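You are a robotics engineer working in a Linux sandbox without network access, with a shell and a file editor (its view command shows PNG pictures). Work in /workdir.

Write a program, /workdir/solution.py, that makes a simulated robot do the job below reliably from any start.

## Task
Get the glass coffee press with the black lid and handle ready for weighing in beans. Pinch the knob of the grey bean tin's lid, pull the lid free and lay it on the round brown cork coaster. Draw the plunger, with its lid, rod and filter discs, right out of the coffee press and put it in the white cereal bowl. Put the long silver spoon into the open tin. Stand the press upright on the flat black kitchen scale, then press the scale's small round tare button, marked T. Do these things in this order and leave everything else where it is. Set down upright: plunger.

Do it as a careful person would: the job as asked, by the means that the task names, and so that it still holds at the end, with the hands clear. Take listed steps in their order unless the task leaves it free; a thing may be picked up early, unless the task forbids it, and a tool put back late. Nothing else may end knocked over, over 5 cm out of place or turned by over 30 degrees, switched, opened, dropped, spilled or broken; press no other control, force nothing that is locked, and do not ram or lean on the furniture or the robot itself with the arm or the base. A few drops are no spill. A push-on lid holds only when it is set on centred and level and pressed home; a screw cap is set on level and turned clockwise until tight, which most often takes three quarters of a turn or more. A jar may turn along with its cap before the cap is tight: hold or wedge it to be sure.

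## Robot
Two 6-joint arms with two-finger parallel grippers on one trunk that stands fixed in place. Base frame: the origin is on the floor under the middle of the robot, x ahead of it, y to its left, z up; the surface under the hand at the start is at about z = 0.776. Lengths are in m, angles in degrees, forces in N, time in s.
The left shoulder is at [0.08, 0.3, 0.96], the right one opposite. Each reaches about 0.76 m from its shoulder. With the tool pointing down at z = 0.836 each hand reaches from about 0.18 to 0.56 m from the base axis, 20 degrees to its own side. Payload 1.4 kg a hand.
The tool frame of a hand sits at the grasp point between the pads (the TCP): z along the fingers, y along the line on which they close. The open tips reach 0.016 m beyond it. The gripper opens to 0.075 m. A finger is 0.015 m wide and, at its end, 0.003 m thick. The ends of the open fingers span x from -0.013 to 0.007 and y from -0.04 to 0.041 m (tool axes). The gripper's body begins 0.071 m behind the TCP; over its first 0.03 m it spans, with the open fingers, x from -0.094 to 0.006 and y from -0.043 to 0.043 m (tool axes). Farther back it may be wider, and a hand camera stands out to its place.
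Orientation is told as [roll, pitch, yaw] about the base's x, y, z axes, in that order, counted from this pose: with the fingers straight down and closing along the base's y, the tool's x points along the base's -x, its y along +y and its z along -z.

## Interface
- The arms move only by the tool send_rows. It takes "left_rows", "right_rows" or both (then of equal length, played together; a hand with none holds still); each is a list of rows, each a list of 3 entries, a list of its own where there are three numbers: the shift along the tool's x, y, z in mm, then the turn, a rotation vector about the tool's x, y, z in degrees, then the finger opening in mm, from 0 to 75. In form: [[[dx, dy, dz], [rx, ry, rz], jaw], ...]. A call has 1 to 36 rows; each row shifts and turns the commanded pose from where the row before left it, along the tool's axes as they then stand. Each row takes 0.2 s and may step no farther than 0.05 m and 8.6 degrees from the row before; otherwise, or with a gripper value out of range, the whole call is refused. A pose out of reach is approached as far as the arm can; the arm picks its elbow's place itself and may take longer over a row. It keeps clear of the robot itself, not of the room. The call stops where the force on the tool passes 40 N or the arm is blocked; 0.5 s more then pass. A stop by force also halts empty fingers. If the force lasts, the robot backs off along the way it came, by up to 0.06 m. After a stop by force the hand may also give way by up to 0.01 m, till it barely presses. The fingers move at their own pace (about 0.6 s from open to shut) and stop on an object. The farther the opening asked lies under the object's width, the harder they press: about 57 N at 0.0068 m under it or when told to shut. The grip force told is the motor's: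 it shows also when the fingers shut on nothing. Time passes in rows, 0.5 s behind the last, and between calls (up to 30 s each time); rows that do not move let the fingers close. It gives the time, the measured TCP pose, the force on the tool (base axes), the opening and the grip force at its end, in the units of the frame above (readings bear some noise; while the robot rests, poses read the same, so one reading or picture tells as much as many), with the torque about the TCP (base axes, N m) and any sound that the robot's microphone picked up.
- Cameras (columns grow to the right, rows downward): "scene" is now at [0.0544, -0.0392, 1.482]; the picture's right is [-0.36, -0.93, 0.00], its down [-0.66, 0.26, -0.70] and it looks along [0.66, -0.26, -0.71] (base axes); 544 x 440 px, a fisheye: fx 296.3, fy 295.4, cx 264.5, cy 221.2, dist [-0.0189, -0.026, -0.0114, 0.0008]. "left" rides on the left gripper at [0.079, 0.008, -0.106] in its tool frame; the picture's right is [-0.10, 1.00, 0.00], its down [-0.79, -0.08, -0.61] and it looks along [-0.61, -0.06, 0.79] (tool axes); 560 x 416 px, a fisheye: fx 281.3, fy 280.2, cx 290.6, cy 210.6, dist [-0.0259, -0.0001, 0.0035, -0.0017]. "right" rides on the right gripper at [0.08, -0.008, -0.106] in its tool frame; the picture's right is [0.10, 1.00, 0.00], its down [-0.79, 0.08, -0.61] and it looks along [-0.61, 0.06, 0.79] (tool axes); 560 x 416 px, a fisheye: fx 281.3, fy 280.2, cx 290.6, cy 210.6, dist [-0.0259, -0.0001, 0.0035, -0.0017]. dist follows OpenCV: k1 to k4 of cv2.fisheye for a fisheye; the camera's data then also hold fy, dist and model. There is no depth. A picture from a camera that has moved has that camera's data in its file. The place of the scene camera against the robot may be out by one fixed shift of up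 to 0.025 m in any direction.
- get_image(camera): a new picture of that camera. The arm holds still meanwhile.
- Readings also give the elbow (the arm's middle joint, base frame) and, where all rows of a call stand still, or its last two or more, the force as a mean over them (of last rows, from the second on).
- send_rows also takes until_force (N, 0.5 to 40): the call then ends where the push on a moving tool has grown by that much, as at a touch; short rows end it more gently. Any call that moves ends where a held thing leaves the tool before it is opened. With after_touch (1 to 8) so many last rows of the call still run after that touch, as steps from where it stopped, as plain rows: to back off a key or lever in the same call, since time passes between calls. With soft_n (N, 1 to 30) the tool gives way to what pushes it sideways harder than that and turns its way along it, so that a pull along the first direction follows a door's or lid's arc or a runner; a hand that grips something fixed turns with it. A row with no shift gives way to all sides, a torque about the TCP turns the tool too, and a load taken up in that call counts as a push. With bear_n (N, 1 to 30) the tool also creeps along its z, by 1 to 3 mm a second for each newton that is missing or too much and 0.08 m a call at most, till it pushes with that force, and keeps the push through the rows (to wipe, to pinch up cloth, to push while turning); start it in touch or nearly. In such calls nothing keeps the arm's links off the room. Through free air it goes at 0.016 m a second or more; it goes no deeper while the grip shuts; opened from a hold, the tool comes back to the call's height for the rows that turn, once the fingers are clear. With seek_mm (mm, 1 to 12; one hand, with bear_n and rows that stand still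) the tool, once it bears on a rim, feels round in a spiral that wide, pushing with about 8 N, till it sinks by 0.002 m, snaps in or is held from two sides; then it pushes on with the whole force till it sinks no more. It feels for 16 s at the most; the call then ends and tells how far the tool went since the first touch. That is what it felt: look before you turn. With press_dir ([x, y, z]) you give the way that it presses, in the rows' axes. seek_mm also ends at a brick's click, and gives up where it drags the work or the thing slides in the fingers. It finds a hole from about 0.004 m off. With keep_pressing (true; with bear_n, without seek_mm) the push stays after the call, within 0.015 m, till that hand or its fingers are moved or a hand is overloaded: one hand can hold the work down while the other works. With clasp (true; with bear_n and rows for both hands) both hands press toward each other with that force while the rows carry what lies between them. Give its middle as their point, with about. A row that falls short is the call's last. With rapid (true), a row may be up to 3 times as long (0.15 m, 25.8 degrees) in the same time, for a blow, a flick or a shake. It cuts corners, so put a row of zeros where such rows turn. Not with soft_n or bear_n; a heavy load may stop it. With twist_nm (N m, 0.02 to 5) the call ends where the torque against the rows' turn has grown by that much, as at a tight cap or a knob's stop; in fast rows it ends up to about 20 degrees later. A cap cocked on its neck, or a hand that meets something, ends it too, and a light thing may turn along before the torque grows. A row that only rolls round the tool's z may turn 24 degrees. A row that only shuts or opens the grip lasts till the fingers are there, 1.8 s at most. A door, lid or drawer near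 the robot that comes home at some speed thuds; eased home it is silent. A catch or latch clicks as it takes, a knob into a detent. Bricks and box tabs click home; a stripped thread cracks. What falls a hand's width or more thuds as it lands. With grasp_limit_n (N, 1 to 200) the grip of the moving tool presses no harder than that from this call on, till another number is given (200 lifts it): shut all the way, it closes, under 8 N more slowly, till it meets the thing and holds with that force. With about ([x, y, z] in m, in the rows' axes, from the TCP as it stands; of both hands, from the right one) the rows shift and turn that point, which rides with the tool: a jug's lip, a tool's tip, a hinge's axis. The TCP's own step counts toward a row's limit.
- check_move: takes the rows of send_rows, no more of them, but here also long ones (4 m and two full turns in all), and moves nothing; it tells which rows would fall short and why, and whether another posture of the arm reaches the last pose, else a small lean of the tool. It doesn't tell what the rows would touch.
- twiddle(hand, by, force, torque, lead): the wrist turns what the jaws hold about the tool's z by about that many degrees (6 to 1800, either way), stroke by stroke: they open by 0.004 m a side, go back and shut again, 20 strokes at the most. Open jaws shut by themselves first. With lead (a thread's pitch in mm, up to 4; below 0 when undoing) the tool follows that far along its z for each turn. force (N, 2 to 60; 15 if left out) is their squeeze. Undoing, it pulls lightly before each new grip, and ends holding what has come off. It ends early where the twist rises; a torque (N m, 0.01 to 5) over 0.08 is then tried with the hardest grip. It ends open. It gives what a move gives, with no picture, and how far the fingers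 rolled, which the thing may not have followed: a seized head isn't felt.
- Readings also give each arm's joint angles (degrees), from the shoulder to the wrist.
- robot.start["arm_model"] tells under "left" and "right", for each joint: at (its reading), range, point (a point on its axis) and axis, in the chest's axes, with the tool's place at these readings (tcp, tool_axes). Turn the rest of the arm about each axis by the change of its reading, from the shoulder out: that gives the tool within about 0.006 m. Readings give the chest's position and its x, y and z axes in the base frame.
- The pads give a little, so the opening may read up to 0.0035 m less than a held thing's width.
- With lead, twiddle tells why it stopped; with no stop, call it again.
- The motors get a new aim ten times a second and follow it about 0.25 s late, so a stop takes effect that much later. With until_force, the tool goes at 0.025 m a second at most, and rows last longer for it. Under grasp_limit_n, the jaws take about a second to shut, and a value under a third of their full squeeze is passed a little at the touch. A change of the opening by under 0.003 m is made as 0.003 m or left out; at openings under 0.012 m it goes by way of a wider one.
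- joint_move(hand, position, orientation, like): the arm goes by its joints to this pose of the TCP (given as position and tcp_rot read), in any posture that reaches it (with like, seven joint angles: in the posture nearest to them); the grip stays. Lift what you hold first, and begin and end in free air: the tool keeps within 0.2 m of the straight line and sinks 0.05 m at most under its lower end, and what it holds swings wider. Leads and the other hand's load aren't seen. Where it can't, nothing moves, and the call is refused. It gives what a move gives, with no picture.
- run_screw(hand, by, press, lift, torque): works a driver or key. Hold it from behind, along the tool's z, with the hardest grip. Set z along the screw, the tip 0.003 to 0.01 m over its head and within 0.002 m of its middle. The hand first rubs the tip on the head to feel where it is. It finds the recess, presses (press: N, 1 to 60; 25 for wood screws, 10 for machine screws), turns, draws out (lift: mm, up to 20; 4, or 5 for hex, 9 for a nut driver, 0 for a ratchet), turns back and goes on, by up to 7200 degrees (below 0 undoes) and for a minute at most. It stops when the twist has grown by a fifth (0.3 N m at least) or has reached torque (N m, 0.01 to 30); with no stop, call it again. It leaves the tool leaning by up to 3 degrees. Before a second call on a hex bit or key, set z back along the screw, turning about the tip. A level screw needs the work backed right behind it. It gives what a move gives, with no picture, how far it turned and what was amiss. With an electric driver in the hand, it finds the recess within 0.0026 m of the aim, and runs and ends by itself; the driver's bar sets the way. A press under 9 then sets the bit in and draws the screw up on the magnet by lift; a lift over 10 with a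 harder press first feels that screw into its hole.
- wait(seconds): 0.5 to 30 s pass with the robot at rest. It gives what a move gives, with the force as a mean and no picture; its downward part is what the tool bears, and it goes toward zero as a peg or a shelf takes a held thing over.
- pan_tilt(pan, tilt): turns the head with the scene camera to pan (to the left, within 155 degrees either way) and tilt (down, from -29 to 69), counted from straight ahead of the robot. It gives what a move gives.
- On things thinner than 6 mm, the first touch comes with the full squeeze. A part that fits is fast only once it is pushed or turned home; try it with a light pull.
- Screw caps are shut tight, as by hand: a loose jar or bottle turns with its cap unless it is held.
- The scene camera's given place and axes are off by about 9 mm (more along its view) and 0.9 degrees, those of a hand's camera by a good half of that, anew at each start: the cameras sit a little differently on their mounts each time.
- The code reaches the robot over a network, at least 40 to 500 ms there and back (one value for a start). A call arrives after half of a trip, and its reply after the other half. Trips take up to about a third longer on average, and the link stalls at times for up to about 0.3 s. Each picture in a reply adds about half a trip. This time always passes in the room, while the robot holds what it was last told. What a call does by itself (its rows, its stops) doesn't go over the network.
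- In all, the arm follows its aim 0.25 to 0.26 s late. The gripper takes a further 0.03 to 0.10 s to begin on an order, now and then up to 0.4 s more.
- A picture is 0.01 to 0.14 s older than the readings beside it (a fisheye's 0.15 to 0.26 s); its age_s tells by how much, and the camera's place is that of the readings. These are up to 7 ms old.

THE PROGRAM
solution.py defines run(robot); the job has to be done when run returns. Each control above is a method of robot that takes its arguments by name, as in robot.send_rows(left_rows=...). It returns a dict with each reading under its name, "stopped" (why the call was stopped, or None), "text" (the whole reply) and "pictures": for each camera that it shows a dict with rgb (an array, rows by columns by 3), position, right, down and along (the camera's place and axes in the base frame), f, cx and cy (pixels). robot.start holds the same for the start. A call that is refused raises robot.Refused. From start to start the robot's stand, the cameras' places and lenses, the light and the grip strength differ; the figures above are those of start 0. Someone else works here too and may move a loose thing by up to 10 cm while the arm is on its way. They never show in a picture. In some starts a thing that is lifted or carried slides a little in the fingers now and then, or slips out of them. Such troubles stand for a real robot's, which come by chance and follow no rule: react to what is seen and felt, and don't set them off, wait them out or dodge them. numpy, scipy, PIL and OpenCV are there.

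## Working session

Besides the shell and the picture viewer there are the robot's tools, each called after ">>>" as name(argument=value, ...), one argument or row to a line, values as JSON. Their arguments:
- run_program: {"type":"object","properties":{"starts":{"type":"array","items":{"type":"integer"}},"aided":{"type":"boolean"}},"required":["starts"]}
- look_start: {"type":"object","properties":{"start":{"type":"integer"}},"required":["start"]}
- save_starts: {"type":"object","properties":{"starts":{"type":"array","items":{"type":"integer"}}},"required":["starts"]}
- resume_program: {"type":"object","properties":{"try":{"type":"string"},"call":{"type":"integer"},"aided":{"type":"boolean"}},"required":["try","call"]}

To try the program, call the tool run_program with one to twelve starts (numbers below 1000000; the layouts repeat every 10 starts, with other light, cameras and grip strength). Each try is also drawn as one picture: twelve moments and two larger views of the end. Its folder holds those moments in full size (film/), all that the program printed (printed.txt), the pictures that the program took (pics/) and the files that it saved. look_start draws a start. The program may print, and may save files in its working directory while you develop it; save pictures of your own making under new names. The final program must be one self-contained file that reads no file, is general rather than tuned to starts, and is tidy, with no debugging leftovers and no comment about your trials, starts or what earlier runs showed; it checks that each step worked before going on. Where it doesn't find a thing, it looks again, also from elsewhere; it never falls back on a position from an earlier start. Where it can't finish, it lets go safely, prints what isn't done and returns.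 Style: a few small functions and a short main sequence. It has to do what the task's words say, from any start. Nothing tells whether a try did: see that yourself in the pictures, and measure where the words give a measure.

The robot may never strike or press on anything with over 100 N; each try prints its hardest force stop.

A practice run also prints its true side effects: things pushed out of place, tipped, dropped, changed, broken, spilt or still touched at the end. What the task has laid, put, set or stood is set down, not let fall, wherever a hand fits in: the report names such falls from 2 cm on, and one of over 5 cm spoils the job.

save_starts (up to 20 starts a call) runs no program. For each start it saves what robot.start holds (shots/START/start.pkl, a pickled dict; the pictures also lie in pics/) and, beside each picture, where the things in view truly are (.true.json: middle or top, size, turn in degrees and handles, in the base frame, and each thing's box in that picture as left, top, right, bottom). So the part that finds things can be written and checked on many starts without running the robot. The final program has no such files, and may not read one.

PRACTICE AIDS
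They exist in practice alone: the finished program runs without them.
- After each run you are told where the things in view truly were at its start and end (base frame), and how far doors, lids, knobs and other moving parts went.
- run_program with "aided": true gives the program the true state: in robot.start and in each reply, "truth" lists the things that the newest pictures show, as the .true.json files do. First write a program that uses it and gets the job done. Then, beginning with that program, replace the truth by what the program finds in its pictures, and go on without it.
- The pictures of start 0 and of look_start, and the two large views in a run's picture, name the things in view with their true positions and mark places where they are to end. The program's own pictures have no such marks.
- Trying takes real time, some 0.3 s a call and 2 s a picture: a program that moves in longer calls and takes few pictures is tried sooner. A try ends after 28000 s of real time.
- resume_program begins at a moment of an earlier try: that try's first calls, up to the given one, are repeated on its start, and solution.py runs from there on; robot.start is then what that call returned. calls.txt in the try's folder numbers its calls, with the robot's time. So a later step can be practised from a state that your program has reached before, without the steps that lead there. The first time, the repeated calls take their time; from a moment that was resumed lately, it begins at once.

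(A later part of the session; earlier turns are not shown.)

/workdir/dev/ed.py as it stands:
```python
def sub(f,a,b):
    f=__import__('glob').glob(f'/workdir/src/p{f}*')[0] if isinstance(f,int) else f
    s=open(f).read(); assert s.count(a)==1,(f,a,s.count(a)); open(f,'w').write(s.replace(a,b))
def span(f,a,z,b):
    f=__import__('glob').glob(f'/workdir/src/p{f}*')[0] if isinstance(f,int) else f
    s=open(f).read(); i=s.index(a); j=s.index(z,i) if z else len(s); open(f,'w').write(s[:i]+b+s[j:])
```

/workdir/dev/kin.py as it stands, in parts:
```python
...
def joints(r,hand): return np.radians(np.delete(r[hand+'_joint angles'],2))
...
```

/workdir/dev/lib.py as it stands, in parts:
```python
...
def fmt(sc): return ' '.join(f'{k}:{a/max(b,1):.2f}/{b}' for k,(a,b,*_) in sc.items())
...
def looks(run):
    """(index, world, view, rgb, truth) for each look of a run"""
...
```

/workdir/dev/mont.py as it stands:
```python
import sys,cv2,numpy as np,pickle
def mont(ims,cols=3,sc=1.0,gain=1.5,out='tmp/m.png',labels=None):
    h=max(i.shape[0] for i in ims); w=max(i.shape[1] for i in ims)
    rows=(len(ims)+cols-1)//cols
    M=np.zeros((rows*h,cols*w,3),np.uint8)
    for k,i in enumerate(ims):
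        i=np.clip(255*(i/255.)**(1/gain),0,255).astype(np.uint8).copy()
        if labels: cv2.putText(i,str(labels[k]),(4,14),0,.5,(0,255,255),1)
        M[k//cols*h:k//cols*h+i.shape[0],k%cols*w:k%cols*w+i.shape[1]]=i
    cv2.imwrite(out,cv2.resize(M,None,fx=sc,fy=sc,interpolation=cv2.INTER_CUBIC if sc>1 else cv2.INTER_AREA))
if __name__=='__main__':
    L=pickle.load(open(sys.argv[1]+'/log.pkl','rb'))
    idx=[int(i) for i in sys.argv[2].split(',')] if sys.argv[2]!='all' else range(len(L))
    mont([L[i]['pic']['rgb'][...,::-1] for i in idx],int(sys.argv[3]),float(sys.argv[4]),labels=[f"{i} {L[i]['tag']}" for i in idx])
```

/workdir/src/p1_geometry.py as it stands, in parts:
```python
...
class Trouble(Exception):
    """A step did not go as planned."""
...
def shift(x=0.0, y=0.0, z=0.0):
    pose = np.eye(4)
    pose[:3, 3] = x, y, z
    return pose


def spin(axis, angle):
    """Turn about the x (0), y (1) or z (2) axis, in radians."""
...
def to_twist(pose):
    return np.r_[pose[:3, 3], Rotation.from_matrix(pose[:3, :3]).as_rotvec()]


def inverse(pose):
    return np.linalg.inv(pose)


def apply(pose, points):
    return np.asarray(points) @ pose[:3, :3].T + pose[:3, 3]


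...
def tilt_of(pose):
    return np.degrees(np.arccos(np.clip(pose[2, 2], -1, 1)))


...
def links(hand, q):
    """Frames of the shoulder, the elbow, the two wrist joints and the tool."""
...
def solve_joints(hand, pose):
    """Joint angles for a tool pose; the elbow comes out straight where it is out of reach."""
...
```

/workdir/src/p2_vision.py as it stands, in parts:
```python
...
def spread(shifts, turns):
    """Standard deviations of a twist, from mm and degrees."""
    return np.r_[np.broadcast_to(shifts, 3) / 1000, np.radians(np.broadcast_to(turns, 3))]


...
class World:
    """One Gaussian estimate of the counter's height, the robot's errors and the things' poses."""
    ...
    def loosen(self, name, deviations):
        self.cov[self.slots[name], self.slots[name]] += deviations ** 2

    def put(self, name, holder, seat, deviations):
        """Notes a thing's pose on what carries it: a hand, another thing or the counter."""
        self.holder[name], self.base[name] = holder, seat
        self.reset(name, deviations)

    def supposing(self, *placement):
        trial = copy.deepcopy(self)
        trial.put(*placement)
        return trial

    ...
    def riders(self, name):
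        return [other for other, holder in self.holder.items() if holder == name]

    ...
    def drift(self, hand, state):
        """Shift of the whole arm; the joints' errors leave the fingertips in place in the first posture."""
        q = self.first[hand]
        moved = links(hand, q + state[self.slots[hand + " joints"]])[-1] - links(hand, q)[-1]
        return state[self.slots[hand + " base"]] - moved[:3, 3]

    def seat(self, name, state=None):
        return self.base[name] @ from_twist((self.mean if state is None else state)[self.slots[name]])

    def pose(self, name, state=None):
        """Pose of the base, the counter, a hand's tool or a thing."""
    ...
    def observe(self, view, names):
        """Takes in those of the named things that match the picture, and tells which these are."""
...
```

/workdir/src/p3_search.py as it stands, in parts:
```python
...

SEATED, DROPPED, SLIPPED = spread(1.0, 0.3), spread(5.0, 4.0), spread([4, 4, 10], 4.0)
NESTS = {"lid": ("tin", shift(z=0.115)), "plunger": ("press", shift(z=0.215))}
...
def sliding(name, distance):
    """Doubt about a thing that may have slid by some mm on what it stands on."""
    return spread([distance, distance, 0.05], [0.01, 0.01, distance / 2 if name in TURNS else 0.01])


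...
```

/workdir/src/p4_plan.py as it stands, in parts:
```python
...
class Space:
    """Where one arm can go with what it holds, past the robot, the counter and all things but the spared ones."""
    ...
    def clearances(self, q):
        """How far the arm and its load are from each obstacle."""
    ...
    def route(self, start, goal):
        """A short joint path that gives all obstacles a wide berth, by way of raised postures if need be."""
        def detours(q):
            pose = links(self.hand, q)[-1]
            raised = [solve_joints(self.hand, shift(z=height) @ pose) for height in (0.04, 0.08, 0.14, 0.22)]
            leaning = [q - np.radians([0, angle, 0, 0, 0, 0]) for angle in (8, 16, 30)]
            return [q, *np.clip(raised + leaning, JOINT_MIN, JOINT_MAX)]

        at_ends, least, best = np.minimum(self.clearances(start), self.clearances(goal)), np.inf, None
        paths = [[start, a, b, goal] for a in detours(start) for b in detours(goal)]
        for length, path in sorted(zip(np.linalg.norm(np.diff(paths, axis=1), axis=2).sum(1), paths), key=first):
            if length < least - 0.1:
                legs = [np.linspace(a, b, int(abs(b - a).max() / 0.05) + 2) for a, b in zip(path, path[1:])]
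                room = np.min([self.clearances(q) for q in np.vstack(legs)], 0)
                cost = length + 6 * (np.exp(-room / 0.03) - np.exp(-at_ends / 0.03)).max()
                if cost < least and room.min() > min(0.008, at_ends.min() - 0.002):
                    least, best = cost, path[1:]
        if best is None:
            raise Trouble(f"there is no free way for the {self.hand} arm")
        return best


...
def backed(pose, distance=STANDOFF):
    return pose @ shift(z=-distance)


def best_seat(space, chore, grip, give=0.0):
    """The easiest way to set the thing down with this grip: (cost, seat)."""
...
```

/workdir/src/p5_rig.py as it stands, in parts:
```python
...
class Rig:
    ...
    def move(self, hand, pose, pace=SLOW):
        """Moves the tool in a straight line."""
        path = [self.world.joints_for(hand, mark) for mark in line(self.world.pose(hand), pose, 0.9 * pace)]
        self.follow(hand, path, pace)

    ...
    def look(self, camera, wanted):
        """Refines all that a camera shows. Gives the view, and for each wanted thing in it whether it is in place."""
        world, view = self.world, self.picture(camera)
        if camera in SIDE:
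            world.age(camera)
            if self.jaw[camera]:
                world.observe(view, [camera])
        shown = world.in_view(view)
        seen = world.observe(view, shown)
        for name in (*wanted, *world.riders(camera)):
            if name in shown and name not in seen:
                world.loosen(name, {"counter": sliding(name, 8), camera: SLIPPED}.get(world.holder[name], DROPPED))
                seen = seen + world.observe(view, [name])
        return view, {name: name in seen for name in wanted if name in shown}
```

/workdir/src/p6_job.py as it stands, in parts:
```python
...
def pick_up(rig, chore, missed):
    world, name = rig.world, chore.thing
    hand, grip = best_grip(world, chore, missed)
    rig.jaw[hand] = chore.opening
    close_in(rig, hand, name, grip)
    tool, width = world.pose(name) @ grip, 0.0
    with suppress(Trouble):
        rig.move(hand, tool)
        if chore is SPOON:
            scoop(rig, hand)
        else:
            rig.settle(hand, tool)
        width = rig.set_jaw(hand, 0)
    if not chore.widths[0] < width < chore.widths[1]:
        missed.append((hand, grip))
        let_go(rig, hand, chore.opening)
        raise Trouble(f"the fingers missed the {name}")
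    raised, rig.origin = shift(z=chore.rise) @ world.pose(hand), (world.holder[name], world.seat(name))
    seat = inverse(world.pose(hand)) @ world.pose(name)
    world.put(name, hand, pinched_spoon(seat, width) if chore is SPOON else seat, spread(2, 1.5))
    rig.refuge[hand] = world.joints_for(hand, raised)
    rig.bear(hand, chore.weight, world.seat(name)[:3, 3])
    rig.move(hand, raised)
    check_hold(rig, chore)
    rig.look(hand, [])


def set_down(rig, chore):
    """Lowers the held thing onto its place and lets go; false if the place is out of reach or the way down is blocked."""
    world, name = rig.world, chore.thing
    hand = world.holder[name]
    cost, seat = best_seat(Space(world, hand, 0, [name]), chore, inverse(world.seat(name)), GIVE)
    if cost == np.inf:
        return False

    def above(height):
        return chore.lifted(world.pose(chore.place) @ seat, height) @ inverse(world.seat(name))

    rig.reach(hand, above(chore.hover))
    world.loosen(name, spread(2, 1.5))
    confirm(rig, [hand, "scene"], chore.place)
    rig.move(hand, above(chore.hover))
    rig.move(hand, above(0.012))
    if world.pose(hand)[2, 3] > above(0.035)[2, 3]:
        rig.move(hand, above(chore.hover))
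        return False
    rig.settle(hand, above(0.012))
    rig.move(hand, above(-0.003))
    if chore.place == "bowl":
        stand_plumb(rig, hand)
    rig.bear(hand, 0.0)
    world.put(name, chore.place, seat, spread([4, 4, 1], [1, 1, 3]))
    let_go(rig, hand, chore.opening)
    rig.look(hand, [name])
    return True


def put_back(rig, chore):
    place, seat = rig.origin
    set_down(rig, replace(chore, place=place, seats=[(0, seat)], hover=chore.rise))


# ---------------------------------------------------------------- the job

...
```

```bash
cd /workdir; export OMP_NUM_THREADS=1; cat > dev/t35.py <<'E'
from lib import *
for n,w,v,rgb,T in looks('runs/033_start95'):
    if n==51:
        S=Space(w,'right',44); a=w.joints['right']; b=np.r_[a[0],PARKINGS[0][1:]]
        print(np.round(S.clearances(a)*1000)); P=links('right',a)[-1]
        for name,M in (('up',shift(z=.14)@P),('back',backed(P,.06))):
            q=np.clip(solve_joints('right',M),JOINT_MIN,JOINT_MAX)
            print(name,[round(S.clearances(x).min()*1000) for x in [*np.linspace(a,q,8),*np.linspace(q,b,12)]])
    if n==49:
        for ang in range(-30,31,10):
            t=w.supposing('press','right',spin(1,np.radians(ang))@w.seat('press'),SLIPPED); t0=time.time()
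            st,cov,sc=t.fit(v,['press']); t.mean=st
            print(ang,fmt(sc),round(tilt_of(t.pose('press'))),np.round(to_twist(t.seat('press')@inverse(w.seat('press')))*[1e3,1e3,1e3,57,57,57]),round(time.time()-t0,1))
E
python dev/t35.py; grep -h -A1 -E "^    \. (reach)" runs/0[23]*/out.txt | grep -E "look [0-9]+ (left|right) " | grep -vE "(left|right):" | grep -oE "(press|plunger|lid):[0-9./w]+\([^)]*t[0-9]+/([5-9]|[0-9][0-9])\)" | tr '\n' ' '
```

```text
-30 press:0.18/170 31 [  6.   2.   6.  -2. -31.  -0.] 0.3
-20 press:0.17/181 19 [  2.   5.   8.   0. -18.  -4.] 0.3
-10 press:0.15/162 12 [  2.   6.  -0.   2. -11.  -4.] 0.3
0 press:0.29/154 7 [ 1.  1.  4.  6.  7. -3.] 0.4
10 press:0.35/145 14 [ 3.  0.  1.  3. 15. -2.] 0.4
20 press:0.52/141 20 [ 4. -0. -1. -1. 20. -2.] 0.4
30 press:0.41/135 23 [ 9. -1. -5. -2. 24. -0.] 0.4
[ 39. 142. 146. 157. 177. 204. 238. 276. 318. 363. 410. 458. 508. 558. 539.  76.  82.  77.  59. 314. 323. 290. 154. 168. 157.  63.  30.  10.  11.  14.  14.  44.  53.  58.  27. 295. 123.  87.  92.
 131. 117.]
up [10, -3, -2, 18, 28, 41, 59, 76, 76, 77, 79, 83, 87, 92, 97, 102, 105, 105, 104, 100]
back [10, 11, 15, 22, 29, 36, 44, 50, 50, 61, 77, 85, 90, 94, 99, 103, 105, 105, 104, 100]
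press:0.36/131w0.37(8,-5,15 y-4 t0/7) press:0.47/134(5,-4,1 y0 t3/5) press:0.49/137(0,-4,3 y-1 t3/5) press:0.47/133(6,0,2 y-1 t2/5) press:0.55/126(6,0,5 y1 t4/5) press:0.25/155w0.26(5,-6,9 y-1 t1/20) 
```

```bash
cd /workdir; export OMP_NUM_THREADS=1; cat > dev/t36.py <<'E'
from lib import *
N={}
for run in sorted(glob.glob('runs/0[123]*')):
    try: L=pickle.load(open(run+'/log.pkl','rb'))
    except Exception: continue
    prev={}
    for i,(c,a,r,T) in enumerate(L):
        if 'world' not in a: continue
        w=World.__new__(World); w.__dict__=a['world']
        for n,tn in dict(lid='lid',plunger='plunger',spoon='spoon',press='coffee press').items():
            h=w.holder.get(n)
            if h in SIDE and tn in T:
                try: P=links(h,w.joints[h]+w.mean[w.slots[h+' joints']])[-1]; P[:3,3]+=w.drift(h,w.mean)
                except Exception: continue
                P[:3,3]-=w.pose('tin')[:3,3]+[0,0,.045]-np.array(T['bean tin']['centre'])
                p=apply(inverse(P),T[tn]['centre'])*1000
                if n in prev:
                    if np.linalg.norm(p-prev[n][0])>7 or (n!='spoon' and T[tn]['tilt']-prev[n][1]>5): print(run[5:],n,i,np.round(prev[n][0]),np.round(p-prev[n][0]),prev[n][1],T[tn]['tilt'])
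                else:
                    N[n]=N.get(n,0)+1
                    if n!='spoon' and T[tn]['tilt']>6: print(run[5:],n,i,'first',np.round(p),T[tn]['tilt'])
                prev[n]=p,T[tn]['tilt']
            else: prev.pop(n,None)
print(N)
E
python dev/t36.py 2>&1 | sed 's/_start/:/; s/\. */ /g' | tail -60
```

```text
Traceback (most recent call last):
  File "/workdir/dev/t36 py", line 7, in <module>
    for i,(c,a,r,T) in enumerate(L):
          ^^^^^^^^^
ValueError: too many values to unpack (expected 4)
```

```bash
cd /workdir; export OMP_NUM_THREADS=1; sed -i 's/^    prev={}/    prev={}\n    if len(L[0])!=4: continue/' dev/t36.py; python dev/t36.py 2>&1 | sed 's/_start/:/; s/\. */ /g' | tail -60
```

```text
014:5 spoon 84 [14 12 7 ] [-2 -8 -4 ] 47 92
014:5 spoon 85 [12 3 3 ] [-2 0 9 ] 92 92
016:8 press 120 first [ 7 74 -3 ] 10
018:13 plunger 53 [68 -0 53 ] [-2 8 -0 ] 0 4
018:13 press 147 first [ 8 71 1 ] 12
018:9 spoon 194 [19 8 21 ] [ 9 -1 -3 ] 33 68
018:9 press 222 first [12 75 2 ] 9
018:9 press 224 [12 75 2 ] [ 4 -6 -3 ] 9 6
020:11 plunger 60 [79 2 39 ] [ 1 1 -7 ] 1 2
020:12 plunger 95 [86 6 27 ] [-1 -0 -9 ] 1 4
022:16 plunger 152 [  93 -538 11 ] [-98 16 148 ] 0 1
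022:20 press 133 [-4 73 -1 ] [15 2 -3 ] 0 7
022:27 plunger 61 [74 1 53 ] [ 3 1 -9 ] 2 4
022:34 plunger 60 [81 4 40 ] [ 1 -1 -9 ] 1 3
022:34 press 151 [13 74 1 ] [ 5 -6 -2 ] 3 2
022:45 plunger 60 [81 3 38 ] [-0 0 -7 ] 1 2
022:45 spoon 104 [25 20 25 ] [  7 -11 -5 ] 55 59
022:5 plunger 60 [85 3 39 ] [  1 1 -11 ] 1 3
022:5 spoon 104 [27 15 21 ] [ 5 -9 -4 ] 54 59
022:54 spoon 173 [23 9 10 ] [-0 -7 -4 ] 48 59
026:12 plunger 68 [86 3 26 ] [  1 -0 -11 ] 1 4
026:16 plunger 73 [68 2 55 ] [15 2 5 ] 0 1
026:16 plunger 80 [81 4 60 ] [  6 -1 -15 ] 1 6
026:54 spoon 107 [27 6 16 ] [-1 8 -2 ] 58 59
026:54 spoon 108 [26 14 14 ] [ 5 -5 -5 ] 59 59
026:66 plunger 60 [81 2 44 ] [ 1 2 -9 ] 1 2
026:66 spoon 192 [41 7 13 ] [-9 16 -6 ] 46 59
026:84 plunger 61 [83 4 41 ] [-1 -1 -7 ] 0 2
026:94 plunger 62 [85 3 35 ] [  2 -1 -10 ] 0 4
026:94 spoon 105 [18 5 15 ] [-1 10 -6 ] 59 59
026:94 spoon 106 [18 16 9 ] [ 6 -7 2 ] 59 59
026:95 plunger 60 [83 2 37 ] [ 1 -0 -8 ] 1 3
026:95 spoon 105 [23 25 16 ] [ -4 -19 7 ] 57 60
027:66 plunger 61 [82 3 41 ] [ 2 1 -9 ] 1 3
027:66 spoon 106 [20 7 17 ] [ 6 -4 -3 ] 54 59
027:95 spoon 102 [22 18 21 ] [  4 -13 -4 ] 53 59
028:205 plunger 61 [72 1 52 ] [ 2 -0 -7 ] 1 4
028:206 plunger 60 [70 5 51 ] [ 3 1 -7 ] 1 3
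028:210 plunger 62 [81 5 42 ] [ 1 -0 -9 ] 1 3
028:211 plunger 53 [71 1 54 ] [ 2 5 -5 ] 0 3
030:215 plunger 80 [82 3 38 ] [ 0 0 -8 ] 1 2
030:216 plunger 60 [68 4 54 ] [ 2 -0 -7 ] 2 3
030:217 plunger 60 [82 5 35 ] [ 3 -0 -9 ] 1 3
030:218 plunger 60 [69 7 52 ] [ 3 1 -7 ] 2 4
030:84 plunger 60 [83 6 41 ] [ 1 2 -8 ] 1 3
031:34 plunger 63 [81 3 39 ] [ 1 1 -9 ] 1 3
031:45 plunger 61 [86 4 39 ] [ 1 -1 -8 ] 1 2
031:45 spoon 109 [20 7 12 ] [-4 -8 3 ] 48 59
031:84 plunger 60 [82 4 42 ] [ 0 0 -7 ] 0 3
031:84 spoon 108 [20 1 12 ] [-10 -7 1 ] 51 60
033:11 plunger 60 [81 3 38 ] [ 1 -0 -7 ] 1 1
033:54 plunger 61 [81 6 42 ] [ 1 0 -8 ] 0 2
033:66 plunger 63 [83 2 40 ] [  3 1 -11 ] 1 3
033:66 spoon 111 [ 7 4 15 ] [ 6 2 -3 ] 51 59
033:94 press 171 [13 73 -0 ] [ 4 -6 -2 ] 2 2
033:95 plunger 64 [84 4 38 ] [ 1 -1 -8 ] 1 2
033:95 press 196 [12 72 1 ] [ 8 -2 -5 ] 3 20
{'lid': 84, 'plunger': 82, 'spoon': 74, 'press': 68}
```

```bash
cd /workdir/dev; export OMP_NUM_THREADS=1; python - <<'E'
from ed import *
# routes: back out as a detour; carry low
sub(4,"raised = [solve_joints(self.hand, shift(z=height) @ pose) for height in (0.04, 0.08, 0.14, 0.22)]","raised = [backed(pose), *(shift(z=height) @ pose for height in (0.04, 0.08, 0.14, 0.22))]")
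sub(4,"np.clip(raised + leaning,","np.clip([solve_joints(self.hand, pose) for pose in raised] + leaning,")
sub(4,"(np.exp(-room / 0.03) - np.exp(-at_ends / 0.03))","(np.exp(-room / berth) - np.exp(-at_ends / berth))")
sub(4,"        paths = [[start,","        berth = 0.01 if self.world.riders(self.hand) else 0.03  # a load is carried low\n        paths = [[start,")
# slips
sub(2,'''    def put(self, name, holder''','''    def allow_slip(self, name):
        """Allows for a held thing having slid and swung between the pads."""
        seat, slot = self.seat(name), self.slots[name]
        self.loosen(name, spread(3.5, 3.5))
        for motion in (shift(x=0.01), spin(1, 0.2)):
            twist = to_twist(inverse(seat) @ motion @ seat)
            self.cov[np.ix_(slot, slot)] += np.outer(twist, twist)

    def put(self, name, holder''')
sub(3,"SEATED, DROPPED, SLIPPED = spread(1.0, 0.3), spread(5.0, 4.0), spread([4, 4, 10], 4.0)","SEATED, DROPPED = spread(1.0, 0.3), spread(5.0, 4.0)")
sub(5,'''                world.loosen(name, {"counter": sliding(name, 8), camera: SLIPPED}.get(world.holder[name], DROPPED))
''','''                if world.holder[name] == camera:
                    world.allow_slip(name)
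                else:
                    world.loosen(name, sliding(name, 8) if world.holder[name] == "counter" else DROPPED)
''')
sub(6,'''    raised, rig.origin = shift(z=chore.rise) @ world.pose(hand), (world.holder[name], world.seat(name))
    seat = inverse(world.pose(hand)) @ world.pose(name)
''','''    raised, seat = shift(z=chore.rise) @ world.pose(hand), inverse(world.pose(hand)) @ world.pose(name)
    rig.origin = world.holder[name], world.seat(name), inverse(seat)
''')
span(6,"def put_back","\n\n# ----",'''def put_back(rig, chore):
    """Sets the held thing down as it stood before or, failing that, with the hand as it was then."""
    place, seat, grip = rig.origin
    seats = [(0, seat), (5, seat @ grip @ rig.world.seat(chore.thing))]
    set_down(rig, replace(chore, place=place, seats=seats, hover=chore.rise))
''')
sub(6,'''    hand = world.holder[name]
    cost, seat = best_seat(Space(world, hand, 0, [name]), chore, inverse(world.seat(name)), GIVE)''','''    hand, held = world.holder[name], world.seat(name)
    cost, seat = best_seat(Space(world, hand, 0, [name]), chore, inverse(held), GIVE)''')
sub(6,'''chore.place)
    rig.move(hand, above(chore.hover))
''','''chore.place)
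    if gap(held, world.seat(name))[1] > 8:
        raise Trouble(f"the {name} has swung in the fingers")
    rig.move(hand, above(chore.hover))
''')
E
cd ..; cat dev/t27.py; cat > dev/t35.py <<'E'
from lib import *
for run,idx in (('033_start95',49),('022_start20',None)):
  for n,w,v,rgb,T in looks('runs/'+run):
    if w.holder.get('press')==v.camera:
        w.allow_slip('press'); print(run,n,w.observe(v,['press']),round(tilt_of(w.pose('press'))),T['coffee press']['tilt'],np.round((apply(w.pose('press'),[.027,0,.0865])-T['coffee press']['centre'])*1000))
E
python dev/t35.py
```

```text
import sys; sys.argv=['','(-.02,-.035)']
from t10 import *
for s in (103,27,12,34):
    w=mk(s)
    for n,(h,q) in NESTS.items(): w.put(n,h,q,SEATED)
    for ch in (LID,PLUNGER,SPOON,PRESS):
        try:
            h,g=best_grip(w,ch,[]); c,seat=best_seat(Space(w,h,0,[ch.thing]),ch,g)
            print(s,ch.thing,h,np.round(g[:3,2],2),np.degrees(w.joints_for(h,w.pose(ch.thing)@g)).round(),np.degrees(w.joints_for(h,w.pose(ch.place)@seat@g)).round(),'%.1f'%c)
        except Trouble as e: print(s,e)
        w.put(ch.thing,ch.place,ch.seats[0][1],SEATED)
w=mk(103); B=w.pose('bowl')@PLACES['plunger'][1]
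for h in SIDE:
    print(h,[(t,int(np.degrees(solve_joints(h,shift(*B[:3,3])@shift(z=dz)@pointing(bearing(h,B[:3,3]),t)@shift(.004))[2]))) for t in (75,85,95,105) for dz in (0,.075)])
print(shot(0)[0]['arm_model']['left'])
033_start95 48 ['press'] 4 3 [-3. -8. -1.]
033_start95 49 ['press'] 20 20 [-3. -5.  4.]
022_start20 34 ['press'] 1 0 [ 0. -5. -0.]
022_start20 35 ['press'] 7 7 [ 3. -6.  7.]
```

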